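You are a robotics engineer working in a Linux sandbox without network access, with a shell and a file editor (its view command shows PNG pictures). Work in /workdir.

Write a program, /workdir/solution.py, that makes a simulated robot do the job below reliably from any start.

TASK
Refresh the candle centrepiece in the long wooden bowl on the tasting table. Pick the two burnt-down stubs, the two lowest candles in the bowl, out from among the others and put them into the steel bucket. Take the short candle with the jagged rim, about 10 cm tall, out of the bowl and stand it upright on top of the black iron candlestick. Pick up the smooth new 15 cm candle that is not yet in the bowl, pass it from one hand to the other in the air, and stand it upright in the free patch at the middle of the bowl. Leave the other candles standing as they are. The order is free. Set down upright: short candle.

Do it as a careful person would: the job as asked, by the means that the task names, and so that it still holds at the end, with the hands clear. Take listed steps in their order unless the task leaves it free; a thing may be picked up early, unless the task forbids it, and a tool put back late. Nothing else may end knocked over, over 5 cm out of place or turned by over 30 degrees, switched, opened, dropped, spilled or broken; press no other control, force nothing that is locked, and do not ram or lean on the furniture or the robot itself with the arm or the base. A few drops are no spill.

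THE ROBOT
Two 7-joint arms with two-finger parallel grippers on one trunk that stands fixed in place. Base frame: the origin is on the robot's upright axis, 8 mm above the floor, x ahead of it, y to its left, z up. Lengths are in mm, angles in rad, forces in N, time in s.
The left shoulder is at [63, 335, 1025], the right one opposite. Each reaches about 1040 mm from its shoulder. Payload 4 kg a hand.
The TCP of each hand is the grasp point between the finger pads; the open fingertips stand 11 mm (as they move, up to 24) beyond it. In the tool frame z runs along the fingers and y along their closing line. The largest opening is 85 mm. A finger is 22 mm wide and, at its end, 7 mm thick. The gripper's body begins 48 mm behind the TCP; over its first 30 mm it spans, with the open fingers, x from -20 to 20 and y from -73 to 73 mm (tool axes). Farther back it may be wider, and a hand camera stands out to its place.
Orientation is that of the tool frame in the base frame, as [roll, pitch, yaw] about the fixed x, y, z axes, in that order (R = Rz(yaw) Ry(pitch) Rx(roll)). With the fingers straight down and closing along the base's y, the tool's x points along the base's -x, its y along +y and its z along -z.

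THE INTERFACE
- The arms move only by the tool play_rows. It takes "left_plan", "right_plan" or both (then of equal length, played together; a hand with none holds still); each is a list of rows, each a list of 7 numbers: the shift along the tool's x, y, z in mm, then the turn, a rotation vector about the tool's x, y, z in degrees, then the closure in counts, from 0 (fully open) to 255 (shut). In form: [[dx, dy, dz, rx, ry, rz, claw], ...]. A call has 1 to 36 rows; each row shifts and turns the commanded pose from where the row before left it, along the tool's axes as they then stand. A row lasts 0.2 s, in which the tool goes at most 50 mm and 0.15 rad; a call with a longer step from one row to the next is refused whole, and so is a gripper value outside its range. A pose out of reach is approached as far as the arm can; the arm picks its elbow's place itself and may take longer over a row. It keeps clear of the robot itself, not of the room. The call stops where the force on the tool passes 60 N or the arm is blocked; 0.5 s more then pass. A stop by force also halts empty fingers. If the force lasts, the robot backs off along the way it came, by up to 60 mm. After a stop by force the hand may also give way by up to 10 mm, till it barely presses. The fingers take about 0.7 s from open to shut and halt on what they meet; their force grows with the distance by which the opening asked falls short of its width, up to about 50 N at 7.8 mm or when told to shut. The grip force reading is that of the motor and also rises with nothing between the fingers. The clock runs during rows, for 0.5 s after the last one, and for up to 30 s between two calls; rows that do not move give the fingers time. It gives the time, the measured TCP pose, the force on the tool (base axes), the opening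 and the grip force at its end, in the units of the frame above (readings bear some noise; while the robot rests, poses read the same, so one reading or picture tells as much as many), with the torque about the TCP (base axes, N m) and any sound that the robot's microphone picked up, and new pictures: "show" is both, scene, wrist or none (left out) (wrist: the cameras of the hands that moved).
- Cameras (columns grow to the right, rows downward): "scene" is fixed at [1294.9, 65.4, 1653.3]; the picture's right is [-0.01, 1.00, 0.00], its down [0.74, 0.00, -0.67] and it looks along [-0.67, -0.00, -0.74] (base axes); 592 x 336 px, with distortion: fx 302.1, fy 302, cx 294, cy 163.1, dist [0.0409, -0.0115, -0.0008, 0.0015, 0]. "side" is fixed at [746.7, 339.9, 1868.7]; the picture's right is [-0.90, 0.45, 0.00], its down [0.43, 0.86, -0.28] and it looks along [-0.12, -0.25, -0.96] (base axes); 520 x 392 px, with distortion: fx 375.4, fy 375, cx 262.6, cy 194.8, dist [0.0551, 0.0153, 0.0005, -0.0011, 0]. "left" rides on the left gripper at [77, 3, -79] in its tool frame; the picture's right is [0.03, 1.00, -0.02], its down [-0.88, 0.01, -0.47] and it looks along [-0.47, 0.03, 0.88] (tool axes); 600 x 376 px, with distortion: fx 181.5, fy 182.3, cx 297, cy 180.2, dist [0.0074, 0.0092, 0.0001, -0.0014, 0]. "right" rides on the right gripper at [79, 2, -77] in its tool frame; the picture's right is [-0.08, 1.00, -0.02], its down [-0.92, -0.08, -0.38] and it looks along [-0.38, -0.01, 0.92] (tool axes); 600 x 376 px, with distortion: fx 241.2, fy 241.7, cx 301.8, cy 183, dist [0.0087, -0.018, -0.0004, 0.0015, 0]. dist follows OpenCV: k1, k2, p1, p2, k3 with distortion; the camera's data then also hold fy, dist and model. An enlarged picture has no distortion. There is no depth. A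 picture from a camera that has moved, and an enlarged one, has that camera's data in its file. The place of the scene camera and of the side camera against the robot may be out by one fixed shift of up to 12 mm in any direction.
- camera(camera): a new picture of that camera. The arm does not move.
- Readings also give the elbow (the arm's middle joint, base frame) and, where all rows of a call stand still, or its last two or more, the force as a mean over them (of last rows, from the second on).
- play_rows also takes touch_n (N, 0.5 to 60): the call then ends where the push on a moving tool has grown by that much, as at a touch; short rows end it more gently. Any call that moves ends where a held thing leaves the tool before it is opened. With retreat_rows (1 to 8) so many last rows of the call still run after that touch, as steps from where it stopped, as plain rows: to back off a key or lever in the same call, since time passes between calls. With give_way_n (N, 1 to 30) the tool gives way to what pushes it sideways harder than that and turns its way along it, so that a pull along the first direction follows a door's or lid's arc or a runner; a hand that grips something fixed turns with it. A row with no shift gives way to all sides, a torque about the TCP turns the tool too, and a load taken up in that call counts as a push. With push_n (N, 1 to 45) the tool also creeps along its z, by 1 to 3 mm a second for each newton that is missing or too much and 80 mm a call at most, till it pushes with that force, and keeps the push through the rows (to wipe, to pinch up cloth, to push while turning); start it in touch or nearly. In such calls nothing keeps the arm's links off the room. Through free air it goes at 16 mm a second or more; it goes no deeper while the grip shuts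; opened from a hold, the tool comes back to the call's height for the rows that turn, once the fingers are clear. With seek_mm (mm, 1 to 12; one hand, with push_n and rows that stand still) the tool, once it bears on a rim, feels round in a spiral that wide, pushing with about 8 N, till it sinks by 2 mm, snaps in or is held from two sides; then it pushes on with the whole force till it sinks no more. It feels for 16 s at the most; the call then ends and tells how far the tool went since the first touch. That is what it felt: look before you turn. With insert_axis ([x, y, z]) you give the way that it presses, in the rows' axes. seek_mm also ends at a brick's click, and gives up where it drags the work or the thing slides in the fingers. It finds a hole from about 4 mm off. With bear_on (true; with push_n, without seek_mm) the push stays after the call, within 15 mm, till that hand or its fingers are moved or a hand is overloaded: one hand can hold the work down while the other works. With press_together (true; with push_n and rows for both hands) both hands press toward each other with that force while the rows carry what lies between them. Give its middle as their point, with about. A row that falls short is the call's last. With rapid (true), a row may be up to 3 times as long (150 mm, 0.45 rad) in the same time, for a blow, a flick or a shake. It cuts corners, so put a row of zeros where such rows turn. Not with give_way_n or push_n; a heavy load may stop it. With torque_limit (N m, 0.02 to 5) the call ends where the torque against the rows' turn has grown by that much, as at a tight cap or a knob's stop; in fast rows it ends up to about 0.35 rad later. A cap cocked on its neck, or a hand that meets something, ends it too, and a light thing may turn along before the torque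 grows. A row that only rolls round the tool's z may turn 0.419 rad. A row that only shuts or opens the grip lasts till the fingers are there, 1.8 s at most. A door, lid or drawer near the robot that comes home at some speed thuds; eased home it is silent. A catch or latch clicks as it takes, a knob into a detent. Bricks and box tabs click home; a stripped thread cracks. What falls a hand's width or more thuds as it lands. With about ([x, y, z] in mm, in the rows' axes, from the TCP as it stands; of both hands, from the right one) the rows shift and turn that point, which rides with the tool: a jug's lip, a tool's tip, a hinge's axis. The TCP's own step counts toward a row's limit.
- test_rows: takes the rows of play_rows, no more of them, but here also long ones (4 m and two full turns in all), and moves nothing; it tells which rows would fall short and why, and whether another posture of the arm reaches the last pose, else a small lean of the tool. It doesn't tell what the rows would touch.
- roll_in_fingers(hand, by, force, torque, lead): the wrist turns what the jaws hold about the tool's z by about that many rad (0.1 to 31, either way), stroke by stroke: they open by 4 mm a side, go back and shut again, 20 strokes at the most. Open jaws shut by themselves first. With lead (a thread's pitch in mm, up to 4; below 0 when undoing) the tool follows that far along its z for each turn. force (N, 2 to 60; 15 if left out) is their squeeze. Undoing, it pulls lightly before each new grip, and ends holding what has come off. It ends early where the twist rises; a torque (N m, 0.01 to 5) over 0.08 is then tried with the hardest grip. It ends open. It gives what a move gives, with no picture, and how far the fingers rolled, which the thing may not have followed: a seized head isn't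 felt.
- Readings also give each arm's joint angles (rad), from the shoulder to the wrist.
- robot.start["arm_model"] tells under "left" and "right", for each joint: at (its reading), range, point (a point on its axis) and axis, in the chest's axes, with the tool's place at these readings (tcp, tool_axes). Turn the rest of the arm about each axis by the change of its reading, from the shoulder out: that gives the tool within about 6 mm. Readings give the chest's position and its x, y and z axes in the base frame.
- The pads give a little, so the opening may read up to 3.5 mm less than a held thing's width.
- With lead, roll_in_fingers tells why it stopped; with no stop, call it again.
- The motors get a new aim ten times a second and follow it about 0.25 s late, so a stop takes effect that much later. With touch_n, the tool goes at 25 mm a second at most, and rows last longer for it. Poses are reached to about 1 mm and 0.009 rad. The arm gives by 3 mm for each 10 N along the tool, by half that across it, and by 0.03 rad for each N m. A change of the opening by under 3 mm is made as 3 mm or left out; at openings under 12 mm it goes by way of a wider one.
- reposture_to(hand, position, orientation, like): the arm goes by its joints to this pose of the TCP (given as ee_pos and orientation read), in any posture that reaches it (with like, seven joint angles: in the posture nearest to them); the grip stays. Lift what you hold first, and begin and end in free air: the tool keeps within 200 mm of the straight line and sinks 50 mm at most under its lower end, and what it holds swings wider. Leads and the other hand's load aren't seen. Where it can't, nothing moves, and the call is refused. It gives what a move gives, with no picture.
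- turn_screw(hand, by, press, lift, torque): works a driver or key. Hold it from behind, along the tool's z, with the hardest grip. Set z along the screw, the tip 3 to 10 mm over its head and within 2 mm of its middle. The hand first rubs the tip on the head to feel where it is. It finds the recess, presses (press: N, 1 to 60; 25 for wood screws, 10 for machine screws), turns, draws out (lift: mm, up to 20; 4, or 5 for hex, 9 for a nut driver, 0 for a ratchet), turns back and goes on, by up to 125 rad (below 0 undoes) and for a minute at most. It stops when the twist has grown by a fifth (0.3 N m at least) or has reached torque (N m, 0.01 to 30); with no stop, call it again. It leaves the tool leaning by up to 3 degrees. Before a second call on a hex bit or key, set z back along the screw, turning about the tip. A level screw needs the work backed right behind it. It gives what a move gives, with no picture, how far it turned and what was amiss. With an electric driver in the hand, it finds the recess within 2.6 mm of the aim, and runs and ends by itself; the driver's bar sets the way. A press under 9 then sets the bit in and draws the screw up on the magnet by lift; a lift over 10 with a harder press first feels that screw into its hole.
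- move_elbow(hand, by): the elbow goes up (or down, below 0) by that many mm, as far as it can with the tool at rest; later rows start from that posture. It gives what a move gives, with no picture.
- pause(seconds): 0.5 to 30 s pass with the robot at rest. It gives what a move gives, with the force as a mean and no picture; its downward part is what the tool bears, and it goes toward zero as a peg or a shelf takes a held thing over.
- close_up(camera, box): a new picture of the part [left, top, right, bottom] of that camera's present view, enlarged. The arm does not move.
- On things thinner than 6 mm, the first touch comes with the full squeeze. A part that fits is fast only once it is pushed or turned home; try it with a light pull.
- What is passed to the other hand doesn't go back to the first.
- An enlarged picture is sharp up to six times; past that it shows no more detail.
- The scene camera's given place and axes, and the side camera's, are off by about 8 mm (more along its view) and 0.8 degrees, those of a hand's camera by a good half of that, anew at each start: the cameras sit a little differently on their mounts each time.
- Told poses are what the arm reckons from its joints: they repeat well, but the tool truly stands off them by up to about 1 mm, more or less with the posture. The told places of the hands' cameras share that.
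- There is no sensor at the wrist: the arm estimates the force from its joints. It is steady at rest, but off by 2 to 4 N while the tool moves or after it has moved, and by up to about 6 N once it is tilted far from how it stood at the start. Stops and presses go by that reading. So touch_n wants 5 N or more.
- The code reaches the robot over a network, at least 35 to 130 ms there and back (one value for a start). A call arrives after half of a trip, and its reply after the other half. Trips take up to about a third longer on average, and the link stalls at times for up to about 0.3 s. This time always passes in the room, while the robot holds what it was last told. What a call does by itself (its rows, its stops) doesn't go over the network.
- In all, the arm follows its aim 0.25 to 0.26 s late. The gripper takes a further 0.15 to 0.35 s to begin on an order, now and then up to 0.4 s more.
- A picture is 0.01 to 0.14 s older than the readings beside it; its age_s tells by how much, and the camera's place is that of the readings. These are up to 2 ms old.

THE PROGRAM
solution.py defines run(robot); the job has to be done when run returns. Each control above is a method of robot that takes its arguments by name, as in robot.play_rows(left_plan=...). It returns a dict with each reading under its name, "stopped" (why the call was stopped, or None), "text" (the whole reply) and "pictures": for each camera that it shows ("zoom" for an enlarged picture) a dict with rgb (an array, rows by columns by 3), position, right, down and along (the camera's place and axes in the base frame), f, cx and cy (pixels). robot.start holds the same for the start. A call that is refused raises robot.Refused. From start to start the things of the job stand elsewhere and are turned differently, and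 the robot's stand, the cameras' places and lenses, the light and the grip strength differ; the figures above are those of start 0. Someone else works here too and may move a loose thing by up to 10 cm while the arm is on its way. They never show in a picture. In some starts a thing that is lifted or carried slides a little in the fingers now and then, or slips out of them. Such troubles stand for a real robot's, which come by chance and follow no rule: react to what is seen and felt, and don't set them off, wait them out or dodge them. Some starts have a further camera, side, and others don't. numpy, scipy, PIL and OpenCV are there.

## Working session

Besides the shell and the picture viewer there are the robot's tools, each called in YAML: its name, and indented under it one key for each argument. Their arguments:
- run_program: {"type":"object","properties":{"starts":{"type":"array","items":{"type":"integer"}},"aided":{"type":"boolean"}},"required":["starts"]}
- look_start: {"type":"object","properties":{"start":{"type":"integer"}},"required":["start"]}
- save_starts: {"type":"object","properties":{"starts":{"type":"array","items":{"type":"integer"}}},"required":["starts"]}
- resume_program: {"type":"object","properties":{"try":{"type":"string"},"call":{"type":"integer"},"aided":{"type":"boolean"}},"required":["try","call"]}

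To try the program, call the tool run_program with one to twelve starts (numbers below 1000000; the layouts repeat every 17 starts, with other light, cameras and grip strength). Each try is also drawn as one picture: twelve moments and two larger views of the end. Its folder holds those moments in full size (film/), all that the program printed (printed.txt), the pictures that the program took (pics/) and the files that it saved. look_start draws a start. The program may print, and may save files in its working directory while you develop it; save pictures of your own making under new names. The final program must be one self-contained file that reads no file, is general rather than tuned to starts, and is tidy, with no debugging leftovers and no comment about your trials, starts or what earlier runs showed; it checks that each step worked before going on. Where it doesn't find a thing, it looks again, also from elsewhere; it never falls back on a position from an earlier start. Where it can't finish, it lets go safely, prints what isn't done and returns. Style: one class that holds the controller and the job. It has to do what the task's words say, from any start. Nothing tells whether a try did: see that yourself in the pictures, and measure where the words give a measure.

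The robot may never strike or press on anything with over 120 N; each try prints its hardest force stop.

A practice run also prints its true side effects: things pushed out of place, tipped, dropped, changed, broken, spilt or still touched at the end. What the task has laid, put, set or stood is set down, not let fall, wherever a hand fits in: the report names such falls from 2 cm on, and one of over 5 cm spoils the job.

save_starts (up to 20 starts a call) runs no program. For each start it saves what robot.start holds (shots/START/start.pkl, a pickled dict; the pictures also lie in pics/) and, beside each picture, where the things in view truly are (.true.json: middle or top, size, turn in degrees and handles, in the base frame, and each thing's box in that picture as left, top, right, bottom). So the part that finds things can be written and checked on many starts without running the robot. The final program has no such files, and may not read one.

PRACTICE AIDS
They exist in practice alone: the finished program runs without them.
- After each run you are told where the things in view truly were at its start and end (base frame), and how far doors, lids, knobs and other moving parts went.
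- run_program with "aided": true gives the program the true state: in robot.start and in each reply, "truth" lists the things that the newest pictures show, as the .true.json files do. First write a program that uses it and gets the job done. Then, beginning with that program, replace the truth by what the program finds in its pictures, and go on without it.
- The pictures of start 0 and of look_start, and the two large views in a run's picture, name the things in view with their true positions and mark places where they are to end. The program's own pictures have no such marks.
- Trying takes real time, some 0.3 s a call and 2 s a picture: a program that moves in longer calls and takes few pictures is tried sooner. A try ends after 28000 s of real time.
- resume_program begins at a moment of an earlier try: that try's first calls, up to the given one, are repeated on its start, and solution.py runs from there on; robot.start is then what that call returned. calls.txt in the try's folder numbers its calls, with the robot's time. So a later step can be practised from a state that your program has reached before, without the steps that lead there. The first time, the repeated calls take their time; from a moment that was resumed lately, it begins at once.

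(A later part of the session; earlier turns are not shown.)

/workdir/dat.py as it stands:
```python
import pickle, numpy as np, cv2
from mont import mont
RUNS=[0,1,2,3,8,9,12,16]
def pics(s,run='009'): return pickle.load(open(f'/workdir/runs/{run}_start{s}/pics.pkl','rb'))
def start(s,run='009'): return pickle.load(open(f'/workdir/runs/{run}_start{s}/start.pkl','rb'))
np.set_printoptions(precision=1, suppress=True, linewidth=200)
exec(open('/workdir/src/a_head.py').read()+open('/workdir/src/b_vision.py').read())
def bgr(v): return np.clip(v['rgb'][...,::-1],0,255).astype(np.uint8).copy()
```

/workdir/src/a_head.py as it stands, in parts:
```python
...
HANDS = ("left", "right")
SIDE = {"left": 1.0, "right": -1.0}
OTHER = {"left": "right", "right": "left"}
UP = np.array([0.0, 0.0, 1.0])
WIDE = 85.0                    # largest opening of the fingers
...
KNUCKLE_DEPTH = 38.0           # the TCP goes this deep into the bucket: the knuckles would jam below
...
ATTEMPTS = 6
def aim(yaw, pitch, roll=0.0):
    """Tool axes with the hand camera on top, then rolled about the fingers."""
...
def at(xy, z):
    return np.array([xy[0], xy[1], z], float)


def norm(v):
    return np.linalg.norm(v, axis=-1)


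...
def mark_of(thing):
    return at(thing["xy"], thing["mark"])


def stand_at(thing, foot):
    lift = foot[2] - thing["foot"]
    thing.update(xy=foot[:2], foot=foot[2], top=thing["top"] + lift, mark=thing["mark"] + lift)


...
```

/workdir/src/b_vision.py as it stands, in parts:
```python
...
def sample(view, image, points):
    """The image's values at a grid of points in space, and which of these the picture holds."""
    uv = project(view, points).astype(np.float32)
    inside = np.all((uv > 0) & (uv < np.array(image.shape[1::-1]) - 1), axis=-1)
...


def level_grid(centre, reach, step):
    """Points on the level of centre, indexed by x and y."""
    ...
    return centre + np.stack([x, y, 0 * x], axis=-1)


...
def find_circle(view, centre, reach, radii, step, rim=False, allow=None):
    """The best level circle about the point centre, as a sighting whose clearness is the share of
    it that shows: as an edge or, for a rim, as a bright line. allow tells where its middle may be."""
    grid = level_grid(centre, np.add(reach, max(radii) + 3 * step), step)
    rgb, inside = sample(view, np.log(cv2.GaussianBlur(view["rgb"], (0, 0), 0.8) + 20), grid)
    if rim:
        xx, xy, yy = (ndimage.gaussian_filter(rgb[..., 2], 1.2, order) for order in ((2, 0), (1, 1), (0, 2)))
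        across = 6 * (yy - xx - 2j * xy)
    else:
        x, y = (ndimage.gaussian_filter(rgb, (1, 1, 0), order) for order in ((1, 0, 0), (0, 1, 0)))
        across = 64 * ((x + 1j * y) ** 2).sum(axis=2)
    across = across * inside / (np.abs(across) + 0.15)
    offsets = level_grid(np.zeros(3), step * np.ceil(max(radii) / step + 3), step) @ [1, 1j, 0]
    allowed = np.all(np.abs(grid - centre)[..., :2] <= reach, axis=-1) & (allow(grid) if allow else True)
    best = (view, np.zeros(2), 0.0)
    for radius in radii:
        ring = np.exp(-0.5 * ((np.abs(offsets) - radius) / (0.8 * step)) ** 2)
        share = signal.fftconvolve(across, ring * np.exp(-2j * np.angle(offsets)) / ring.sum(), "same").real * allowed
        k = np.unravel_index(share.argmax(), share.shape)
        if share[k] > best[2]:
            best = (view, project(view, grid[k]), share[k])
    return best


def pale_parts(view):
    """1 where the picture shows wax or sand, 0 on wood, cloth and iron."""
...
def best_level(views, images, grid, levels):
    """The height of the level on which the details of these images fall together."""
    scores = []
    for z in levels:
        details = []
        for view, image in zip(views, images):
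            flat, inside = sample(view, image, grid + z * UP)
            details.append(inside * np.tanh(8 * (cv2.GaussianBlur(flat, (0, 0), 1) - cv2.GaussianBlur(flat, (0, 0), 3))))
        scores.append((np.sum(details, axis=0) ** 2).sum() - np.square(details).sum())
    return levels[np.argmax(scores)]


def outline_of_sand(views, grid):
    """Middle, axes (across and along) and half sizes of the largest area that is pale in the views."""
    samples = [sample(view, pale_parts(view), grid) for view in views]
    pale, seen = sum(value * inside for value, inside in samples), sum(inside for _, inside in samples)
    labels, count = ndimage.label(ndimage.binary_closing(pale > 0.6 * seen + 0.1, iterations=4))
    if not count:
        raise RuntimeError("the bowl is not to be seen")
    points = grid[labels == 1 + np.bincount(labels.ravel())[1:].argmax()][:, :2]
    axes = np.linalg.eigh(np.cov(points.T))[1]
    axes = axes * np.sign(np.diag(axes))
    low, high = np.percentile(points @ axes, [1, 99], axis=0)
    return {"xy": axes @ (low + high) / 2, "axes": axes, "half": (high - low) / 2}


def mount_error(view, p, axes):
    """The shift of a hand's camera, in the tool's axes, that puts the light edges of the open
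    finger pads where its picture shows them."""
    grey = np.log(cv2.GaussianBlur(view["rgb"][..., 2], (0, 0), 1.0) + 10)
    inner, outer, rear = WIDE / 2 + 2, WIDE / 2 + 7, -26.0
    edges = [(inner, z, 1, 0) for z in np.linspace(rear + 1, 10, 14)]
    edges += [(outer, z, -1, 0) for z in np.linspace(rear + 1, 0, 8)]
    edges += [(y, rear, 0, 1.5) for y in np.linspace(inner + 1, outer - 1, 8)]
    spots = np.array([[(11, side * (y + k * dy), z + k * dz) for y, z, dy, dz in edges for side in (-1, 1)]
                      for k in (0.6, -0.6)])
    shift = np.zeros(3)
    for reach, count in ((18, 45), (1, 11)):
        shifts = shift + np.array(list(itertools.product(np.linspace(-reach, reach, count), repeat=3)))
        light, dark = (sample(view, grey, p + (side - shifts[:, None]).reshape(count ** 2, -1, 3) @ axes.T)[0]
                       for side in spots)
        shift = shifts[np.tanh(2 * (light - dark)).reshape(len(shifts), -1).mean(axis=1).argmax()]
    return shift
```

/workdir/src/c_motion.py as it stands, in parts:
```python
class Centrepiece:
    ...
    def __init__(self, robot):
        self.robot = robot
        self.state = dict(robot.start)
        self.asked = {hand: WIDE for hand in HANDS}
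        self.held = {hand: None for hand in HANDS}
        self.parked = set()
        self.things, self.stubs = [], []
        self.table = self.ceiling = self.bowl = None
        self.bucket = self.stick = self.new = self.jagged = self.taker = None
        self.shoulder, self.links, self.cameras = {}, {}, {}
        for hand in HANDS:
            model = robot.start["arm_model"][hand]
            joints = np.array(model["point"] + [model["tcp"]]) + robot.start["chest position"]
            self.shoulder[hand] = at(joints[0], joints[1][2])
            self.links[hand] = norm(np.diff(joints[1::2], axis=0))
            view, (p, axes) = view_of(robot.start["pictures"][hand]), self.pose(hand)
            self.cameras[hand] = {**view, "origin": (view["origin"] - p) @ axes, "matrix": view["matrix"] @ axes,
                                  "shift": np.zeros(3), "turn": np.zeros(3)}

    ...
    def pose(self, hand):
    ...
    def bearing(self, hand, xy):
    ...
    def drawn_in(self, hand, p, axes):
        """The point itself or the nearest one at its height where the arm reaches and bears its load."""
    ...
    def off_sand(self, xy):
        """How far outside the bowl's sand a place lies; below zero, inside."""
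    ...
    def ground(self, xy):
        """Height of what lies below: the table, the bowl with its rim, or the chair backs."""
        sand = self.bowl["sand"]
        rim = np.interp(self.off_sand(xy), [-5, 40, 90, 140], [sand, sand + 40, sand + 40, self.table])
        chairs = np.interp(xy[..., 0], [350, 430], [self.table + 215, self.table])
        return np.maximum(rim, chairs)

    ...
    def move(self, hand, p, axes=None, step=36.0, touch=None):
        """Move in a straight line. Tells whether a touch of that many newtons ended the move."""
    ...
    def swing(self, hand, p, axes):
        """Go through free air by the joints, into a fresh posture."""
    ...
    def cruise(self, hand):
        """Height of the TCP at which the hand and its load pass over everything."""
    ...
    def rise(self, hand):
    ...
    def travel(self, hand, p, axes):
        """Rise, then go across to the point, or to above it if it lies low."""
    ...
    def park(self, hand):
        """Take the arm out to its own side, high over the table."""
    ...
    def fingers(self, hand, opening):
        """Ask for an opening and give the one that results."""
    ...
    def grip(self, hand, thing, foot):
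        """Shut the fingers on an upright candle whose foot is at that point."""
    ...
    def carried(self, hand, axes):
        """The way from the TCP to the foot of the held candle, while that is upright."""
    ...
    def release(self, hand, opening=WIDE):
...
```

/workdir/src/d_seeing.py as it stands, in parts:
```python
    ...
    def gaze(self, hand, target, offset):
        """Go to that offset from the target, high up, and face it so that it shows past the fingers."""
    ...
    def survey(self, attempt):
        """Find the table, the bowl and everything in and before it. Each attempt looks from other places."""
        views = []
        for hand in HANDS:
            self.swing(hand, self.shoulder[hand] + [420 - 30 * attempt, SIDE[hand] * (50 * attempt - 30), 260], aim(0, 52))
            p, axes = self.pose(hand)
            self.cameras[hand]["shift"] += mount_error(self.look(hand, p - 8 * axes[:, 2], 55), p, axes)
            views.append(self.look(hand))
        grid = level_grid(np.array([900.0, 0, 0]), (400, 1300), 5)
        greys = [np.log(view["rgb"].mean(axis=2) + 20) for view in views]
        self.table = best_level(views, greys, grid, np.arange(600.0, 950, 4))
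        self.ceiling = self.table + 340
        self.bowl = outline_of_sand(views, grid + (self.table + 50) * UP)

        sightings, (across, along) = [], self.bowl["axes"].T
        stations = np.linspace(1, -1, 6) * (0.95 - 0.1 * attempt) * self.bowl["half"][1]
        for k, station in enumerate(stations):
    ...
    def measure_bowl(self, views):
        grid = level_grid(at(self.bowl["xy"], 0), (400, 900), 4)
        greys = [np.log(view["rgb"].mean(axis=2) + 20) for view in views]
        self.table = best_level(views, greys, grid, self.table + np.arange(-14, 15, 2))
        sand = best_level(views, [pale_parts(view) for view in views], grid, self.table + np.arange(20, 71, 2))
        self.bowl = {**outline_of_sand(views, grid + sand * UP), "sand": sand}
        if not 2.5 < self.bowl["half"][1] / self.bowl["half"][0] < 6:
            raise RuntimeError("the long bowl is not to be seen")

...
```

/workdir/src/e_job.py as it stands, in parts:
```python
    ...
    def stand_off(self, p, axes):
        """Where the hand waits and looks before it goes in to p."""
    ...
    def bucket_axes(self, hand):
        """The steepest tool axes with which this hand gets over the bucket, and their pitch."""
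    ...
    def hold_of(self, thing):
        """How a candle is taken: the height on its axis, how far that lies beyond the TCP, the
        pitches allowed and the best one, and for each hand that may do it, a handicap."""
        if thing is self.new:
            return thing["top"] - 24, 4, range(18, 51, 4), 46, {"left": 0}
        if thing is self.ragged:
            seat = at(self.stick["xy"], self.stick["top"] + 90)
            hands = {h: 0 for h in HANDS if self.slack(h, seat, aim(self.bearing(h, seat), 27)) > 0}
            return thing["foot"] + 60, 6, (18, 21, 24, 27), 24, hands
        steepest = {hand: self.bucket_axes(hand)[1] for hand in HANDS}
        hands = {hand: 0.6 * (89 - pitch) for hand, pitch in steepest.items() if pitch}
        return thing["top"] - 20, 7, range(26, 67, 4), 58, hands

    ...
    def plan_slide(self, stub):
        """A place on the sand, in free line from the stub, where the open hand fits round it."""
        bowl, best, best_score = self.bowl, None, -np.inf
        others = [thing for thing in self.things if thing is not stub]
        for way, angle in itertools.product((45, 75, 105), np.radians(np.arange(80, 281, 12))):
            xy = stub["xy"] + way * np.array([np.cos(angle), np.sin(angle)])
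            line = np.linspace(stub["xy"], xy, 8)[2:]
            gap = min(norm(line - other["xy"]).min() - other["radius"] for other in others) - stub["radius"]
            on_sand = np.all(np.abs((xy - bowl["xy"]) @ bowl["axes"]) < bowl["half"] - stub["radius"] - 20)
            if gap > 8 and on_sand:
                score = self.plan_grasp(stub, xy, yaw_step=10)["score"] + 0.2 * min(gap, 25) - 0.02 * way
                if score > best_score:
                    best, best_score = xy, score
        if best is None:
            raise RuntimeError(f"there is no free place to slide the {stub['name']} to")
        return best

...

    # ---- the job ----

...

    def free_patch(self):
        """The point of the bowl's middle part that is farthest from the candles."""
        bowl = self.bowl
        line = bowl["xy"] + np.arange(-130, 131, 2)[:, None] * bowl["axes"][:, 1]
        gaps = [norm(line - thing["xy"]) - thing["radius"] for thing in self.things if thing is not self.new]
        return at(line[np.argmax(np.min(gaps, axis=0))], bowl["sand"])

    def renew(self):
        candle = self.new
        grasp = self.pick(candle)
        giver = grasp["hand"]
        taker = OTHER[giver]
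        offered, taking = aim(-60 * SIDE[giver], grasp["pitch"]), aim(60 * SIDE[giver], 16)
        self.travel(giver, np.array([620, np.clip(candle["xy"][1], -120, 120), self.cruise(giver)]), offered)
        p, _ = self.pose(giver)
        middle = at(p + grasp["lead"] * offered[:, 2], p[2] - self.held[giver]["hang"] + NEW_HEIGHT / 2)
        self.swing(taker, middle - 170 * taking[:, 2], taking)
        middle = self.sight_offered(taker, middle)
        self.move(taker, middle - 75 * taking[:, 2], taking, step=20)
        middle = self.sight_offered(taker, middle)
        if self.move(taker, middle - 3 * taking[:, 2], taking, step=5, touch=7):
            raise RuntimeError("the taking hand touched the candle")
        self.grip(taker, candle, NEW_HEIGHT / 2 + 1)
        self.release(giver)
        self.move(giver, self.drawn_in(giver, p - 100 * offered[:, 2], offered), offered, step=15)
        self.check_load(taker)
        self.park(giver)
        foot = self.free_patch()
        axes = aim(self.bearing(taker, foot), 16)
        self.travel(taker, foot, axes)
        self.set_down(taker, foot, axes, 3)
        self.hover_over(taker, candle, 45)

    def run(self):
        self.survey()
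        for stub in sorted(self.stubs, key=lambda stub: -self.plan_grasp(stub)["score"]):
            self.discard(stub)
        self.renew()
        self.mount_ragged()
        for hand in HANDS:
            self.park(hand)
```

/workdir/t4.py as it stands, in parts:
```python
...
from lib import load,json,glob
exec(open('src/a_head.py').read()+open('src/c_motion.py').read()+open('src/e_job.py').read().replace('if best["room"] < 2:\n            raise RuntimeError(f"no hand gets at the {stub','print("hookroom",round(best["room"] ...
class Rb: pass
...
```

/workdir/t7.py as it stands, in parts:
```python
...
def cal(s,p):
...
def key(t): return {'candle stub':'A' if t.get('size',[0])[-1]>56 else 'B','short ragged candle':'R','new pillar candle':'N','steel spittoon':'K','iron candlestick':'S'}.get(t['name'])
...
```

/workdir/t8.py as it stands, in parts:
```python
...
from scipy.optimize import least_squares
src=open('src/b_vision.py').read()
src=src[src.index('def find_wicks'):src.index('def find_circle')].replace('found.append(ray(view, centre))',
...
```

View /workdir/v/a.png

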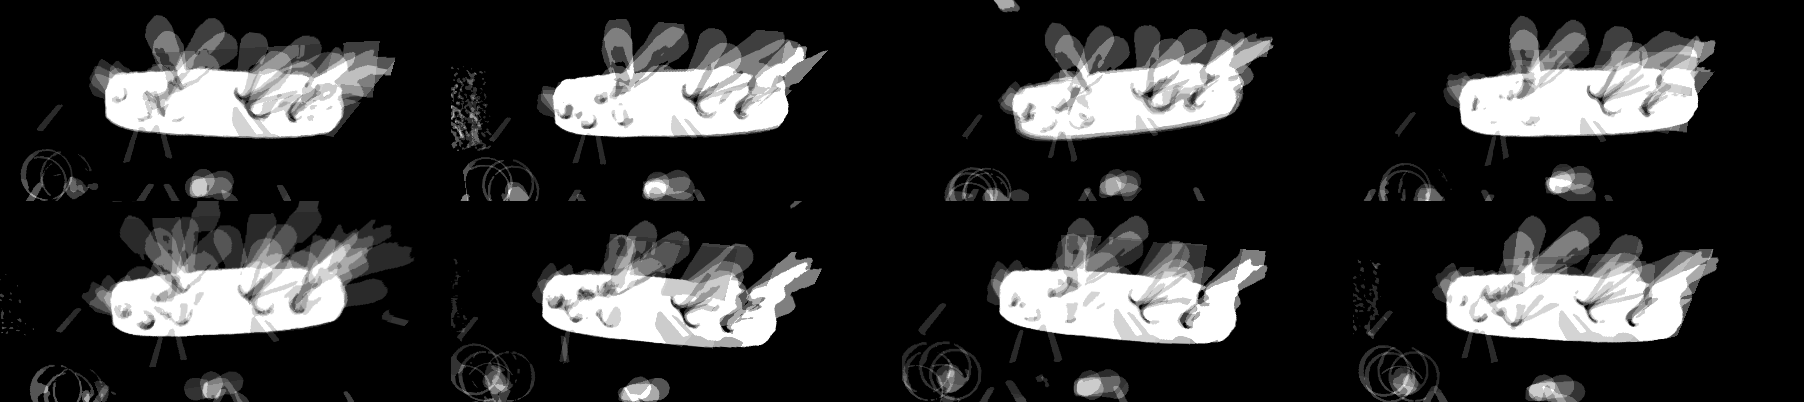

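```bash
cd /workdir && python3 - <<'EOF'
s=open('src/b_vision.py').read()
s=s.replace('''            details.append(inside * np.tanh(8 * (cv2.GaussianBlur(flat, (0, 0), 1) - cv2.GaussianBlur(flat, (0, 0), 3))))
''','''            fine, coarse = (cv2.GaussianBlur(flat, (0, 0), sigmaX=blur, sigmaY=2) for blur in (1, 4))
            details.append(inside * np.tanh(6 * (fine - coarse)))
''').replace("on which the details of these images fall together","on which the details of images taken side by side fall together")
s=s.replace("across = 6 * (yy","across = 12 * (yy")
a=s.index("    axes = np.linalg.eigh"); b=s.index("def mount_error")
s=s[:a]+'''    ys = np.unique(points[:, 1])
    ys = ys[len(ys) // 6:len(ys) - len(ys) // 6]
    near_edge = np.array([(points[points[:, 1] == y, 0].min(), y) for y in ys])  # tall candles hide the far one
    dx, dy = np.median(near_edge[-(len(ys) // 2):] - near_edge[:len(ys) // 2], axis=0)
    axes = np.array([[dy, dx], [-dx, dy]]) / np.hypot(dx, dy)
    across, along = (points @ axes).T
    near = np.percentile(near_edge @ axes[:, 0], 30)
    far = np.percentile([across[points[:, 1] == y].max() for y in ys], 35)
    ends = np.percentile(along[across < (near + far) / 2], [0.2, 99.8])
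    low, high = np.array([near, ends[0]]), np.array([far, ends[1]])
    return {"xy": axes @ (low + high) / 2, "axes": axes, "half": (high - low) / 2}


'''+s[b:]
s=s.replace('''    labels, count = ndimage.label(ndimage.binary_closing(pale > 0.6 * seen + 0.1, iterations=4))
    if not count:
        raise RuntimeError("the bowl is not to be seen")
    points = grid[labels == 1 + np.bincount(labels.ravel())[1:].argmax()][:, :2]
''','''    labels, _ = ndimage.label(ndimage.binary_closing(pale > 0.7 * seen + 0.1, iterations=4))
    points = grid[labels == 1 + np.bincount(labels.ravel(), minlength=2)[1:].argmax()][:, :2]
    if len(points) < 1000:
        raise RuntimeError("the bowl is not to be seen")
''')
open('src/b_vision.py','w').write(s)
EOF
python3 t12.py
```

```text
0 table 136.0 sand 111.0 [-76.4  13.4] -0.2 [ 91.3 290.4] | [-43.2  19.9] -5.2 [ 90.8 344.9] 0.9s 0.77[-1.2  0.6] 0.50[1.3 0.6] 0.53[1.3 0.6] w0.66 e4 w0.42 e404 w0.78 e3 w0.73 e8
1 table 8.0 sand 3.0 [ -6.2 -33.3] 0.7 [121.  453.3] | [ -0.  -36.7] 0.3 [124.6 460.6] 0.7s 0.81[-1.2  1.8] 0.61[0.1 0.6] 0.62[1.3 0.6] w0.84 e1 w0.47 e4 w0.78 e5 w0.61 e1
2 table 2.0 sand 5.0 [  2.7 -41.5] 0.3 [124.  461.8] | [  4.2 -42.7] 0.9 [124.5 465.1] 0.7s 0.80[ 0.1 -1.9] 0.54[2.6 0.6] 0.50[2.6 0.6] w0.65 e4 w0.79 e7 w0.77 e4 w0.85 e4
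3 table -10.0 sand -3.0 [  6.2 -51.1] -0.2 [126. 471.] | [  5.5 -50.3] 0.1 [126.9 472.5] 0.7s 0.76[-1.2 -0.7] 0.57[ 1.3 -0.7] 0.58[ 1.3 -0.7] w0.76 e4 w0.79 e9 w0.76 e1 w0.77 e6
8 table 26.0 sand 9.0 [-18.3 -38.7] -1.2 [116.9 440.4] | [ -3.2 -38.9] -1.1 [124.  457.3] 0.6s 0.76[ 1.3 -1.9] 0.50[ 2.6 -0.7] 0.49[ 2.6 -0.7] w0.70 e4 w0.43 e965 w0.81 e4 w0.79 e7
9 table 11.0 sand 6.0 [ -5.6 -31.6] 1.1 [124.6 455. ] | [ -2.8 -40. ] 3.1 [126.1 460.4] 0.6s 0.78[0.1 0.6] 0.54[1.3 1.8] 0.58[1.3 1.8] w0.70 e0 w0.75 e3 w0.75 e0 w0.80 e0
12 table -2.0 sand -5.0 [  2.5 -42.5] 0.2 [126.  465.9] | [  7.5 -43.8] 0.5 [128.2 470.6] 0.6s 0.81[0.1 0.6] 0.57[ 2.6 -0.7] 0.54[ 2.6 -0.7] w0.86 e3 w0.78 e2 w0.80 e2 w0.80 e2
16 table 6.0 sand 5.0 [  5.5 -39.9] 1.4 [126.3 463.2] | [  8.  -41.5] 0.3 [127.  467.6] 0.6s 0.83[0.1 3.1] 0.54[0.1 0.6] 0.54[1.3 1.8] w0.76 e1 w0.80 e3 w0.79 e2 w0.81 e2
```

```bash
cd /workdir && cat > t13.py <<'EOF'
from t7 import *
def curve(views,images,grid,levels,mode):
    sc=[]
    for z in levels:
        D=[]
        for v,im in zip(views,images):
            flat,ins=sample(v,im,grid+z*UP)
            if mode==0: f,c=(cv2.GaussianBlur(flat,(0,0),sigmaX=b,sigmaY=2) for b in (1,4)); d=np.tanh(6*(f-c))
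            if mode==1: f,c=(cv2.GaussianBlur(flat,(0,0),b) for b in (1,2.5)); d=np.tanh(30*(f-c))
            if mode==2: f,c=(cv2.GaussianBlur(flat,(0,0),sigmaX=b,sigmaY=1.5) for b in (1,2.5)); d=np.tanh(40*(f-c))
            D.append(ins*d)
        sc.append((np.sum(D,0)**2).sum()-np.square(D).sum())
    return np.array(sc)
for s in RUNS:
    P=[p for p in pics(s) if p['cam']!='side']; T={key(t):t for t in start(s)['truth'] if key(t)}; z0=T['N']['foot_top_z'][0]
    grid=level_grid(np.array([900.0, 0, 0]), (400, 1300), 5); L=np.arange(600.,950,4); o=[]
    for tags in (('s1',),('s0','s1')):
        V=[cal(s,p) for p in P if p['tag'] in tags]
        for mode in (0,1,2):
            c=curve(V,[np.log(v['rgb'].mean(axis=2)+20) for v in V],grid,L,mode); n=abs(L-z0)<24
            o.append(f"{L[n][c[n].argmax()]-z0:+.0f} x{c[n].max()/c[~n].max():.1f}")
    print(s,o)
EOF
python3 t13.py
```

```text
0 ['-12 x0.8', '-12 x1.1', '-12 x2.7', '-8 x1.0', '-8 x1.2', '-12 x1.3']
1 ['+8 x2.3', '+8 x1.2', '+8 x3.8', '+12 x1.1', '+4 x1.2', '+8 x1.6']
2 ['+2 x1.1', '+6 x1.0', '+2 x3.5', '+10 x1.2', '+10 x1.2', '+6 x2.1']
3 ['-10 x1.8', '-6 x1.4', '-6 x4.8', '-6 x1.4', '-2 x1.3', '-6 x2.1']
8 ['+22 x1.0', '+22 x1.0', '+22 x1.1', '+14 x1.1', '+2 x1.2', '+14 x1.3']
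9 ['+11 x3.9', '+7 x1.9', '+7 x6.9', '+7 x1.8', '+7 x1.7', '+7 x4.4']
12 ['-2 x3.8', '+2 x1.6', '-2 x6.8', '-2 x2.1', '+2 x1.5', '-2 x4.6']
16 ['+6 x3.8', '+6 x1.5', '+6 x5.4', '+6 x1.4', '+6 x1.4', '+6 x3.2']
```

```bash
cd /workdir && cat > t14.py <<'EOF'
from t7 import *
for s in RUNS:
    P=[p for p in pics(s) if p['cam']!='side']; T={key(t):t for t in start(s)['truth'] if key(t)}; z0=T['A']['foot_top_z'][0]
    grid=level_grid(np.array([950.0, 0, 0]), (400, 1300), 8); L=np.arange(600.,1000,8); o=[]
    for tags in (('s1',),('s0',)):
        V=[cal(s,p) for p in P if p['tag'] in tags]; c=[]; PM=[pale_parts(v) for v in V]
        for z in L:
            (a,i),(b,j)=[sample(v,m,grid+z*UP) for v,m in zip(V,PM)]
            c.append((a*b*i*j).sum()/((np.maximum(a,b)*i*j).sum()+100))
        o.append(f"{L[np.argmax(c)]-z0:+.0f} {max(c):.2f}")
    print(s,o)
EOF
python3 t14.py
```

```text
0 ['+67 0.56', '+27 0.73']
1 ['+114 0.55', '+18 0.69']
2 ['+101 0.59', '+61 0.69']
3 ['+97 0.60', '+49 0.74']
8 ['+61 0.57', '+109 0.60']
9 ['+2 0.57', '+50 0.58']
12 ['+0 0.58', '+88 0.69']
16 ['+25 0.54', '+73 0.71']
```

```bash
cd /workdir && python3 - <<'EOF'
s=open('src/b_vision.py').read()
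s=s.replace("sigmaY=2) for blur in (1, 4))","sigmaY=1.5) for blur in (1, 2.5))").replace("np.tanh(6 * (fine","np.tanh(40 * (fine")
open('src/b_vision.py','w').write(s)
s=open('src/d_seeing.py').read()
a=s.index("            self.swing(hand, self.shoulder[hand] + [420"); b=s.index("        grid = level_grid(np.array([900.0")
s=s[:a]+'''            lookout = self.shoulder[hand] + [420 - 30 * attempt, SIDE[hand] * (140 + 40 * attempt), 260]
            self.swing(hand, lookout, aim(0, 52))
            p, axes = self.pose(hand)
            self.cameras[hand]["shift"] += mount_error(self.look(hand, p - 8 * axes[:, 2], 55), p, axes)
            views.append(self.look(hand))
            for inward in (120, 300):
                self.move(hand, lookout - [0, SIDE[hand] * inward, 0])
                views.append(self.look(hand))
'''+s[b:]
s=s.replace("[pale_parts(view) for view in views], grid","[0.1 * pale_parts(view) for view in views], grid")
open('src/d_seeing.py','w').write(s)

s=open('src/e_job.py').read()
s=s.replace("self.ragged","self.jagged").replace('46, {"left": 0}','46, {OTHER[self.taker]: 0}')
a=s.index("    # ---- the job ----")
s=s[:a]+'''    def free_patch(self):
        """The point of the bowl's middle part that is farthest from the candles."""
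        bowl = self.bowl
        line = bowl["xy"] + np.arange(-130, 131, 2)[:, None] * bowl["axes"][:, 1] - 10 * bowl["axes"][:, 0]
        gaps = [norm(line - thing["xy"]) - thing["radius"] for thing in self.things if thing is not self.new]
        return at(line[np.argmax(np.min(gaps, axis=0))], bowl["sand"])

    # ---- taking and setting down ----

    def close_in(self, hand, thing, p, axes):
        """Go to the stand-off of p and look at the thing. Gives p corrected by what is seen, or
        None if the thing is no longer where the move was planned for."""
        expected, wait = thing["xy"], self.stand_off(p, axes)
        self.park(OTHER[hand])
        self.travel(hand, wait, axes)
        if self.sight(hand, thing, 110) and norm(thing["xy"] - expected) > 15:
            return None
        if self.move(hand, wait, axes, step=5, touch=12) and norm(self.pose(hand)[0] - wait) > 10:
            return None
        if self.sight(hand, thing) and norm(thing["xy"] - expected) < 10:
            return p + at(thing["xy"] - expected, 0)
        return None

    def slide_clear(self, stub):
        """Draw a hemmed-in stub away from the tall candles."""
        goal = self.plan_slide(stub)
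        hand, axes, offset = self.plan_hook(stub, goal)
        over = self.close_in(hand, stub, at(stub["xy"], stub["top"] + 12) + offset, axes)
        if over is not None:
            self.fingers(hand, 0.0)
            self.move(hand, over, axes, step=12)
            self.move(hand, over - 32 * UP, axes, step=2.5, touch=7)
            self.move(hand, at(goal + offset[:2], self.pose(hand)[0][2] + 0.5), axes, step=6)
            self.move(hand, self.pose(hand)[0] + 45 * UP, axes, step=15)
            stub["xy"] = goal
        self.rise(hand)
        self.fingers(hand, WIDE)

    def pick(self, thing):
        """Take a standing candle and lift it. Gives the hand that holds it."""
        for hand, load in self.held.items():
            if load and load["thing"] is thing:
                return hand
        for _ in range(ATTEMPTS):
            self.seek(thing)
            grasp = self.plan_grasp(thing)
            if grasp["room"] < 9 and thing["name"] == "stub":
                self.slide_clear(thing)
                continue
            if grasp["room"] < 2:
                raise RuntimeError(f"no hand gets at the {thing['name']}")
            hand, axes = grasp["hand"], grasp["axes"]
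            p = self.close_in(hand, thing, grasp["p"], axes)
            if p is None:
                continue
            wait, expected = self.stand_off(p, axes), thing["xy"]
            self.move(hand, wait + 0.15 * (p - wait), axes, step=6)
            if self.move(hand, p, axes, step=5, touch=7) and norm(self.pose(hand)[0] - p) > 5:
                thing.setdefault("failed_yaws", []).append(grasp["yaw"])
            elif self.sight(hand, thing) and norm(thing["xy"] - expected) < 8:
                self.grip(hand, thing, at(thing["xy"], thing["foot"]))
                self.move(hand, self.drawn_in(hand, p + 6 * UP, axes), axes, step=6)
                self.move(hand, self.drawn_in(hand, self.pose(hand)[0] + 65 * UP, axes), axes, step=14)
                return hand
            self.move(hand, wait, axes, step=12)
        raise RuntimeError(f"the {thing['name']} could not be taken")

    def carry(self, hand, foot):
        """Bring the held candle upright over the point foot."""
        axes = aim(self.bearing(hand, foot), self.held[hand]["pitch"])
        self.travel(hand, foot - self.carried(hand, axes), axes)

    def lower(self, hand, foot):
        """Lower the held candle onto the point foot, till it is felt to stand."""
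        axes = aim(self.bearing(hand, foot), self.held[hand]["pitch"])
        p = foot - self.carried(hand, axes)
        self.move(hand, self.drawn_in(hand, p + 40 * UP, axes), axes, step=20)
        self.move(hand, p + 25 * UP, axes, step=5, touch=9)
        if not self.move(hand, p - 20 * UP, axes, step=2.5, touch=7):
            raise RuntimeError(f"the {self.held[hand]['thing']['name']} met nothing to stand on")

    def let_go(self, hand, foot):
        """Leave the held candle standing on the point foot."""
        stand_at(self.held[hand]["thing"], foot)
        self.release(hand)
        p, axes = self.pose(hand)
        self.move(hand, p - 80 * axes[:, 2], step=12)
        self.rise(hand)

    # ---- the job ----

    def discard(self, stub):
        """Put a stub into the bucket."""
        hand, bucket = self.pick(stub), self.bucket
        for _ in range(ATTEMPTS):
            axes, _ = self.bucket_axes(hand)
            if axes is None:
                raise RuntimeError(f"the bucket is out of the {hand} hand's reach")
            self.travel(hand, mark_of(bucket), axes)
            self.move(hand, mark_of(bucket) - 85 * axes[:, 2], axes, step=24)
            if self.sight(hand, bucket):
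                mouth = mark_of(bucket)
                self.move(hand, mouth - 75 * axes[:, 2], axes, step=12)
                self.move(hand, mouth + KNUCKLE_DEPTH * axes[:, 2], axes, step=5, touch=6)
                if self.pose(hand)[0][2] < mouth[2] - 5:
                    break
            self.seek(bucket, hand)
        else:
            raise RuntimeError("the stub does not go into the bucket")
        self.release(hand, self.held[hand]["width"] + 5)
        self.move(hand, mouth + 15 * axes[:, 2], axes, step=6)
        self.fingers(hand, WIDE)
        self.move(hand, mouth - 85 * axes[:, 2], axes, step=15)
        self.things = [thing for thing in self.things if thing is not stub]
        self.seek(bucket, hand)

    def hand_over(self, giver, taker):
        """Pass the new candle, upright, from one hand to the other above the table."""
        candle, load = self.new, self.held[giver]
        offered, taking = aim(-60 * SIDE[giver], load["pitch"]), aim(60 * SIDE[giver], 16)
        waist = (candle["top"] - candle["foot"]) / 2 * UP - 3 * taking[:, 2]
        self.park(taker)
        self.travel(giver, np.array([620, np.clip(candle["xy"][1], -120, 120), self.cruise(giver)]), offered)
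        p, _ = self.pose(giver)
        self.swing(taker, p + self.carried(giver, offered) + waist - 150 * taking[:, 2] + 30 * UP, taking)
        self.locate_load(giver)
        foot = p + self.carried(giver, offered)
        self.move(taker, foot + waist - 72 * taking[:, 2], taking, step=20)
        self.move(taker, foot + waist, taking, step=5, touch=7)
        if norm(self.pose(taker)[0] - foot - waist) > 6:
            self.move(taker, foot + waist - 120 * taking[:, 2], taking, step=15)
            raise RuntimeError("the taking hand did not get round the candle")
        self.grip(taker, candle, foot)
        self.release(giver)
        self.move(giver, self.drawn_in(giver, p - 100 * offered[:, 2], offered), offered, step=15)
        self.locate_load(taker)

    def renew(self):
        """Stand the new candle in the bowl's middle, by way of the other hand."""
        taker = self.taker
        if not self.held[taker]:
            self.hand_over(self.pick(self.new), taker)
        self.park(OTHER[taker])
        foot = self.free_patch()
        axes = aim(self.bearing(taker, foot), self.held[taker]["pitch"])
        p = foot - self.carried(taker, axes)
        nearer = self.drawn_in(taker, p, axes) - p
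        foot += nearer * min(1, 36 / max(norm(nearer), 1))
        self.carry(taker, foot)
        self.lower(taker, foot)
        self.let_go(taker, foot)
        self.seek(self.new, taker)

    def mount_jagged(self):
        """Stand the jagged candle on the candlestick. It hides the plate, so the other hand watches."""
        hand, stick = self.pick(self.jagged), self.stick
        watcher = OTHER[hand]
        for attempt in range(ATTEMPTS):
            plate = mark_of(stick)
            self.carry(hand, plate)
            self.gaze(watcher, plate, (-60 - 25 * attempt, 290 * SIDE[watcher]))
            if self.sight(watcher, stick, 120) and norm(mark_of(stick) - plate) < 30:
                plate = mark_of(stick)
                self.lower(hand, plate)
                if self.sight(watcher, stick, 10):
                    break
            self.rise(hand)
            self.park(watcher)
        else:
            raise RuntimeError("the candlestick is not to be seen")
        self.let_go(hand, plate)
        self.seek(self.jagged, hand)

    def run(self):
        self.survey(0)
        for stub in sorted(self.stubs, key=lambda stub: -self.plan_grasp(stub)["score"]):
            self.discard(stub)
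        self.renew()
        self.mount_jagged()
        for hand in HANDS:
            self.park(hand)
'''
open('src/e_job.py','w').write(s)
EOF
cat > src/dev.py <<'EOF'


import pickle, traceback
np.set_printoptions(precision=1, suppress=True, linewidth=200)
NAMES = {'stub': 'candle stub', 'jagged candle': 'short ragged candle', 'new candle': 'new pillar candle', 'bucket': 'steel spittoon', 'candlestick': 'iron candlestick'}
class Dev(Centrepiece):
    def say(s, *a):
        s.log.append(' '.join(str(x) for x in a))
    def call(s, control, **a):
        r = super().call(control, **a)
        if 'truth' in r: s.tr = r['truth']
        if control in ('play_rows', 'reposture_to'):
            h = a.get('hand') or ('left' if 'left_plan' in a else 'right')
            s.say(control[:4], h[0], r['t'], r[h+'_ee_pos'], 'o', r[h+'_opening'], 'F', r[h+'_contact_force'], 'q', np.round(r[h+'_joint angles'],1).tolist(), int(r[h+'_elbow'][2]), 'T' if 'touch_n' in a else '', ('STOP ' + r['stopped'][:150]) if r['stopped'] else '', [('SOUND', v) for k, v in r.items() if 'sound' in k or 'heard' in k] or '')
        return r
    def look(s, hand, centre=None, reach=None):
        v = super().look(hand, centre, reach)
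        tag = '/'.join(f.name for f in traceback.extract_stack()[:-1] if hasattr(Centrepiece, f.name) and f.name != 'run')
        s.pics.append(dict(v, rgb=v['rgb'].round().astype(np.uint8), tag=tag, centre=centre, reach=reach, truth=s.tr, t=s.state['t']))
        return v
    def err(s, th):
        c = [t for t in s.tr if t['name'] == NAMES.get(th['name']) and 'centre' in t]
        if not c: return f"{mark_of(th)}"
        t = min(c, key=lambda t: norm(np.array(t['centre'][:2])-th['xy']))
        return f"{mark_of(th)} err {at(th['xy'], th['top'])-at(t['centre'], t.get('foot_top_z', [0, 0])[1])} tilt {t.get('tilt')}"
    def sight(s, hand, thing, reach=25):
        r = super().sight(hand, thing, reach); s.say('SIGHT', len(s.pics)-1, thing['name'], reach, s.err(thing) if r else 'NOT SEEN'); return r
    def seek(s, thing, *a, **k):
        n = len(s.pics)
        try: super().seek(thing, *a, **k); s.say('SEEK', n, len(s.pics)-n, thing['name'], s.err(thing))
        except RuntimeError as e: s.say('SEEK', n, len(s.pics)-n, 'FAILED', e, mark_of(thing)); raise
    def locate_load(s, hand):
        l = s.held[hand]; a = l['hang'], l['lead']; super().locate_load(hand); p, R = s.pose(hand)
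        t = [at(t['centre'], t['foot_top_z'][0])-p-s.carried(hand, R) for t in s.tr if t['name'] == NAMES[l['thing']['name']] and 'foot_top_z' in t]
        s.say('LOAD', len(s.pics)-2, np.array(a), np.array([l['hang'], l['lead']]), 'err', t)
    def survey(s, attempt):
        try: super().survey(attempt)
        finally:
            s.tr = s.robot.start.get('truth', [])
            s.say('SURVEY table', s.table, s.bowl and {k: v for k, v in s.bowl.items() if k != 'axes'}, [(c['shift'], 1000*c['turn']) for c in s.cameras.values()])
            for t in s.tr:
                if 'middle' in t['name'] and s.bowl and 'sand' in s.bowl: s.say('SURVEY err', at(s.bowl['xy'], s.bowl['sand'])-t['top'], s.table+45-t['top'][2], round((np.degrees(np.arctan2(*s.bowl['axes'][::-1, 0]))-t['yaw']) % 360-180, 1), 'patch', s.things and s.free_patch()-t['top'])
            for th in s.things: s.say('THING', th['name'], round(th['top']-th['foot']), s.err(th))
        if SURVEY_ONLY: raise KeyboardInterrupt
    def plan_grasp(s, thing, xy=None, **k):
        g = super().plan_grasp(thing, xy, **k)
        if xy is None: s.say('PLAN', thing['name'], *[f"{k} {v if k == 'hand' else round(float(v), 1)}" for k, v in g.items() if k not in ('p', 'axes')])
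        return g
    def plan_hook(s, stub, goal):
        r = super().plan_hook(stub, goal); s.say('HOOK', r[0], goal-stub['xy'], np.degrees([np.arctan2(r[1][1, 2], r[1][0, 2]), np.arcsin(-r[1][2, 2])]), r[2]); return r
def run(robot):
    global print
    j = Dev(robot); j.pics = []; j.log = []; j.tr = robot.start.get('truth', []); say = print
    print = lambda *a: (j.say('PRINT', *a), say(*a))
    try: j.run(); j.say('END')
    except KeyboardInterrupt: pass
    except Exception as e: j.say('FAIL', traceback.format_exc()); say('FAIL', e); j.look('left'); j.look('right')
    pickle.dump(j.pics, open('pics.pkl', 'wb')); pickle.dump(robot.start, open('start.pkl', 'wb')); open('log.txt', 'w').write('\n'.join(j.log)+'\n')
EOF
cat > mk.sh <<'EOF'
cd /workdir; cat src/a_head.py src/b_vision.py src/c_motion.py src/d_seeing.py src/e_job.py > solution.py
if [ "$1" = final ]; then cat src/f_end.py >> solution.py; else cat src/dev.py >> solution.py; echo "SURVEY_ONLY = ${1:-0}" >> solution.py; fi
python3 -c "import solution" && wc -l solution.py
EOF
sh mk.sh 1
```

```text
1025 solution.py
```

run_program:
  starts: [0,8,9,2]
  aided: true

```text
start 0: the program ran to its end; ended at 87 s after 66 calls; force stops 0; side effects: none; picture: runs/012_start0/film.png
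truly, at the start (base frame, mm): candle stub middle [895.0, 85.0, 827.0], turned 178.0 degrees; steel spittoon middle [615.0, 355.0, 828.0], turned 163.0 degrees; candle stub middle [972.0, 42.0, 823.0], turned 167.0 degrees; short ragged candle middle [971.0, 183.0, 849.0], turned 51.0 degrees; iron candlestick middle [595.0, 112.0, 853.0], turned 174.0 degrees; new pillar candle middle [600.0, -148.0, 827.0], turned 171.0 degrees; dough bowl's middle top [932.0, -197.0, 797.0], turned 178.0 degrees
truly, at the end (base frame, mm): candle stub middle [895.0, 85.0, 827.0], turned 178.0 degrees; steel spittoon middle [615.0, 355.0, 828.0], turned 163.0 degrees; candle stub middle [972.0, 42.0, 823.0], turned 167.0 degrees; short ragged candle middle [971.0, 183.0, 849.0], turned 51.0 degrees; iron candlestick middle [595.0, 112.0, 853.0], turned 174.0 degrees; new pillar candle middle [600.0, -148.0, 827.0], turned 171.0 degrees; dough bowl's middle top [932.0, -197.0, 797.0], turned 178.0 degrees

start 8: the program ran to its end; ended at 88 s after 65 calls; force stops 0; side effects: none; picture: runs/012_start8/film.png
truly, at the start (base frame, mm): candle stub middle [893.0, 334.0, 833.0], turned -159.0 degrees; steel spittoon middle [588.0, 568.0, 834.0], turned 176.0 degrees; candle stub middle [1004.0, 282.0, 829.0], turned -124.0 degrees; short ragged candle middle [937.0, 427.0, 855.0], turned 138.0 degrees; iron candlestick middle [604.0, 326.0, 860.0], turned -172.0 degrees; new pillar candle middle [617.0, 67.0, 833.0], turned 164.0 degrees; dough bowl's middle top [966.0, 46.0, 803.0], turned -176.0 degrees
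truly, at the end (base frame, mm): candle stub middle [893.0, 334.0, 833.0], turned -159.0 degrees; steel spittoon middle [588.0, 568.0, 834.0], turned 176.0 degrees; candle stub middle [1004.0, 282.0, 829.0], turned -124.0 degrees; short ragged candle middle [937.0, 427.0, 855.0], turned 138.0 degrees; iron candlestick middle [604.0, 326.0, 860.0], turned -172.0 degrees; new pillar candle middle [617.0, 67.0, 833.0], turned 164.0 degrees; dough bowl's middle top [966.0, 46.0, 803.0], turned -176.0 degrees

start 9: the program ran to its end; ended at 89 s after 66 calls; force stops 0; side effects: none; picture: runs/012_start9/film.png
truly, at the start (base frame, mm): candle stub middle [912.0, -302.0, 836.0], turned 108.0 degrees; steel spittoon middle [650.0, 11.0, 837.0], turned -169.0 degrees; candle stub middle [1002.0, -351.0, 832.0], turned -140.0 degrees; short ragged candle middle [965.0, -219.0, 858.0], turned 144.0 degrees; iron candlestick middle [631.0, -268.0, 862.0], turned -179.0 degrees; new pillar candle middle [589.0, -525.0, 836.0], turned 172.0 degrees; dough bowl's middle top [926.0, -596.0, 806.0], turned 175.0 degrees
truly, at the end (base frame, mm): candle stub middle [912.0, -302.0, 836.0], turned 108.0 degrees; steel spittoon middle [650.0, 11.0, 837.0], turned -169.0 degrees; candle stub middle [1002.0, -351.0, 832.0], turned -140.0 degrees; short ragged candle middle [965.0, -219.0, 858.0], turned 144.0 degrees; iron candlestick middle [631.0, -268.0, 862.0], turned -179.0 degrees; new pillar candle middle [589.0, -525.0, 836.0], turned 172.0 degrees; dough bowl's middle top [926.0, -596.0, 806.0], turned 175.0 degrees

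start 2: the program ran to its end; ended at 87 s after 66 calls; force stops 0; side effects: none; picture: runs/012_start2/film.png
truly, at the start (base frame, mm): candle stub middle [900.0, 175.0, 833.0], turned 135.0 degrees; steel spittoon middle [591.0, 385.0, 834.0], turned -177.0 degrees; candle stub middle [987.0, 112.0, 829.0], turned 120.0 degrees; short ragged candle middle [940.0, 260.0, 855.0], turned 134.0 degrees; iron candlestick middle [608.0, 148.0, 859.0], turned -171.0 degrees; new pillar candle middle [629.0, -109.0, 833.0], turned -155.0 degrees; dough bowl's middle top [978.0, -127.0, 803.0], turned -174.0 degrees
truly, at the end (base frame, mm): candle stub middle [900.0, 175.0, 833.0], turned 135.0 degrees; steel spittoon middle [591.0, 385.0, 834.0], turned -177.0 degrees; candle stub middle [987.0, 112.0, 829.0], turned 120.0 degrees; short ragged candle middle [940.0, 260.0, 855.0], turned 134.0 degrees; iron candlestick middle [608.0, 148.0, 859.0], turned -171.0 degrees; new pillar candle middle [629.0, -109.0, 833.0], turned -155.0 degrees; dough bowl's middle top [978.0, -127.0, 803.0], turned -174.0 degrees
```

```bash
cd /workdir && cat > lg.sh <<'EOF'
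for d in "$@"; do echo "== $d"; grep -E "^[A-Z]|STOP|SOUND|Error" $d/log.txt | grep -vE "${SKIP:-^XX}" | sed -e 's/ q \[[^]]*\] [0-9]* / /;s/stopped in row//;s/(.* hand): the force on the tool changed.*//;s/array//g;s/np.float64//g' -e "s/, /,/g;s/'//g;s/\.0\b//g;s/  */ /g" | cut -c1-${W:-200}; done
EOF
sh lg.sh runs/012_*
```

```text
== runs/012_start0
SEEK 26 2 bucket [616. 355.6 901.9] err [ 1. 0.6 -2.1] tilt 0
SEEK 28 2 candlestick [595.3 112.2 953.4] err [ 0.3 0.2 -1.6] tilt 0
SEEK 30 2 new candle [ 599.8 -147.7 897. ] err [-0.2 0.3 0. ] tilt 0
SURVEY table 754 {xy: ([ 931.1,-237.9]),half: ([125.1,464.1]),sand: (800)} [(([-0.8,-0.6, 2.7]),([-2.7, 1.6,-5.3])),(([-2.5, 2.9, 4.3]),([ 6.8,-2.7,-2.1]))]
SURVEY err [ -0.9 -40.9 3. ] 2 -0.2 patch [-9. 9.5 3. ]
THING stub 47 [973.4 39.8 832. ] err [ 1.4 -2.2 -2. ] tilt 0
THING stub 60 [894.8 84.9 844.7] err [-0.2 -0.1 2.7] tilt 0
THING jagged candle 101 [969.9 181.3 867.5] err [-1.1 -1.7 0.5] tilt 0
THING tall candle 119 [ 994.8 -594. 909.1]
THING tall candle 124 [ 922.1 -382.6 913.9]
THING tall candle 138 [ 895.5 -526.4 928.3]
THING tall candle 160 [901. -46.4 950. ]
THING tall candle 181 [1028.7 -59.9 971. ]
THING tall candle 184 [ 980.9 -317.4 974.1]
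THING bucket 148 [616. 355.6 901.9] err [ 1. 0.6 -2.1] tilt 0
THING candlestick 199 [595.3 112.2 953.4] err [ 0.3 0.2 -1.6] tilt 0
THING new candle 148 [ 599.8 -147.7 897. ] err [-0.2 0.3 0. ] tilt 0
== runs/012_start2
SEEK 26 2 bucket [593.3 387. 908.2] err [ 2.3 2. -1.8] tilt 0
SEEK 28 2 candlestick [611.9 149.2 958.9] err [ 3.9 1.2 -2.1] tilt 0
SEEK 30 2 new candle [ 630.9 -108.6 905.8] err [1.9 0.4 2.8] tilt 0
SURVEY table 754 {xy: ([ 987.9,-168.7]),half: ([126.1,466.3]),sand: (802)} [(([ 1.8, 0.8,-4.7]),([6.8,6.4,0.4])),(([ 6.5, 5.5,-6.5]),([-2.2,-5.6, 4.2]))]
SURVEY err [ 9.9 -41.7 -1. ] -4 -0.4 patch [-5.3 11. -1. ]
THING stub 49 [989.5 110.9 835.8] err [ 2.5 -1.1 -4.2] tilt 0
THING stub 62 [902.3 175.9 848.7] err [2.3 0.9 0.7] tilt 0
THING jagged candle 103 [944.3 259.3 871.4] err [ 4.3 -0.7 -1.6] tilt 0
THING tall candle 125 [1095.2 -512.4 917.3]
THING tall candle 128 [ 995.1 -312.7 920.2]
THING tall candle 144 [ 987.8 -458.7 935.7]
THING tall candle 163 [928.4 18.5 954.8]
THING tall candle 185 [1056.9 22.5 976.6]
THING tall candle 188 [1044.2 -239.7 980.5]
THING bucket 154 [593.3 387. 908.2] err [ 2.3 2. -1.8] tilt 0
THING candlestick 205 [611.9 149.2 958.9] err [ 3.9 1.2 -2.1] tilt 0
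THING new candle 157 [ 630.9 -108.6 905.8] err [1.9 0.4 2.8] tilt 0
== runs/012_start8
SEEK 26 2 bucket [587.9 567.5 907.9] err [-0.1 -0.5 -2.1] tilt 0
SEEK 28 2 candlestick [604.4 326.3 959.1] err [ 0.4 0.3 -1.9] tilt 0
SEEK 30 2 new candle [616.2 67.6 903.5] err [-0.8 0.6 0.5] tilt 0
SURVEY table 758 {xy: ([968.8, 5.5]),half: ([125.5,465.2]),sand: (804)} [(([-5.7, 0.4, 1.4]),([ 8.5,-1.4, 1. ])),(([ 3.1, 6.5,-1.4]),([-0.4, 2. ,-9.4]))]
SURVEY err [ 2.8 -40.5 1. ] 0 -1.1 patch [-9.7 9. 1. ]
THING stub 50 [1005.5 282. 838.5] err [ 1.5 0. -1.5] tilt 0
THING stub 62 [891.5 334.3 850.8] err [-1.5 0.3 2.8] tilt 0
THING jagged candle 103 [937.3 426.5 873.2] err [ 0.3 -0.5 0.2] tilt 0
THING tall candle 121 [1063.7 -343.2 914.9]
THING tall candle 125 [ 972.3 -139.2 919.4]
THING tall candle 140 [ 958.8 -284.8 934. ]
THING tall candle 162 [920.7 193.8 955.6]
THING tall candle 182 [1049.3 192.1 976.2]
THING tall candle 186 [1025.1 -69. 979.6]
THING bucket 150 [587.9 567.5 907.9] err [-0.1 -0.5 -2.1] tilt 0
THING candlestick 201 [604.4 326.3 959.1] err [ 0.4 0.3 -1.9] tilt 0
THING new candle 151 [616.2 67.6 903.5] err [-0.8 0.6 0.5] tilt 0
== runs/012_start9
SEEK 26 2 bucket [650.4 12.5 911.6] err [ 0.4 1.5 -1.4] tilt 0
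SEEK 28 2 candlestick [ 630.9 -267.3 963.2] err [-0.1 0.7 -0.8] tilt 0
SEEK 30 2 new candle [ 589.1 -523.6 904.3] err [ 0.1 1.4 -1.7] tilt 0
SURVEY table 764 {xy: ([ 921.7,-635.1]),half: ([124.1,466. ]),sand: (806)} [(([ 2.1, 1.6,-8.6]),([ 5.7,-0. , 1.2])),(([-0.6,-3.7, 5.3]),([ 1.3,-2.3,-1. ]))]
SURVEY err [ -4.3 -39.1 0. ] 3 0.2 patch [-10.1 11.5 0. ]
THING stub 50 [1003.6 -350.4 840.9] err [ 1.6 0.6 -2.1] tilt 0
THING stub 63 [ 911. -300.5 853.7] err [-1. 1.5 2.7] tilt 0
THING jagged candle 103 [ 966.1 -219.7 874.8] err [ 1.1 -0.7 -1.2] tilt 0
THING tall candle 122 [ 963.4 -994. 917.6]
THING tall candle 125 [ 904. -778.7 921.4]
THING tall candle 140 [ 868.6 -920.6 935.9]
THING tall candle 163 [ 903.6 -442. 958.5]
THING tall candle 183 [1030.2 -463.3 978.9]
THING tall candle 186 [ 966.9 -717.5 981.7]
THING bucket 148 [650.4 12.5 911.6] err [ 0.4 1.5 -1.4] tilt 0
THING candlestick 199 [ 630.9 -267.3 963.2] err [-0.1 0.7 -0.8] tilt 0
THING new candle 145 [ 589.1 -523.6 904.3] err [ 0.1 1.4 -1.7] tilt 0
```

```bash
cd /workdir && python3 - <<'EOF'
s=open('src/c_motion.py').read()
s=s.replace("[-5, 40, 90, 140]","[-15, 30, 80, 130]"); open('src/c_motion.py','w').write(s)
s=open('src/e_job.py').read()
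s=s.replace('''            on_sand = np.all(np.abs((xy - bowl["xy"]) @ bowl["axes"]) < bowl["half"] - stub["radius"] - 20)
            if gap > 8 and on_sand:''','''            if gap > 8 and self.off_sand(xy) < -stub["radius"] - 28:''').replace("bowl, best, best_score = self.bowl, None, -np.inf","best, best_score = None, -np.inf")
open('src/e_job.py','w').write(s)
EOF
sh mk.sh 0
```

```text
1024 solution.py
```

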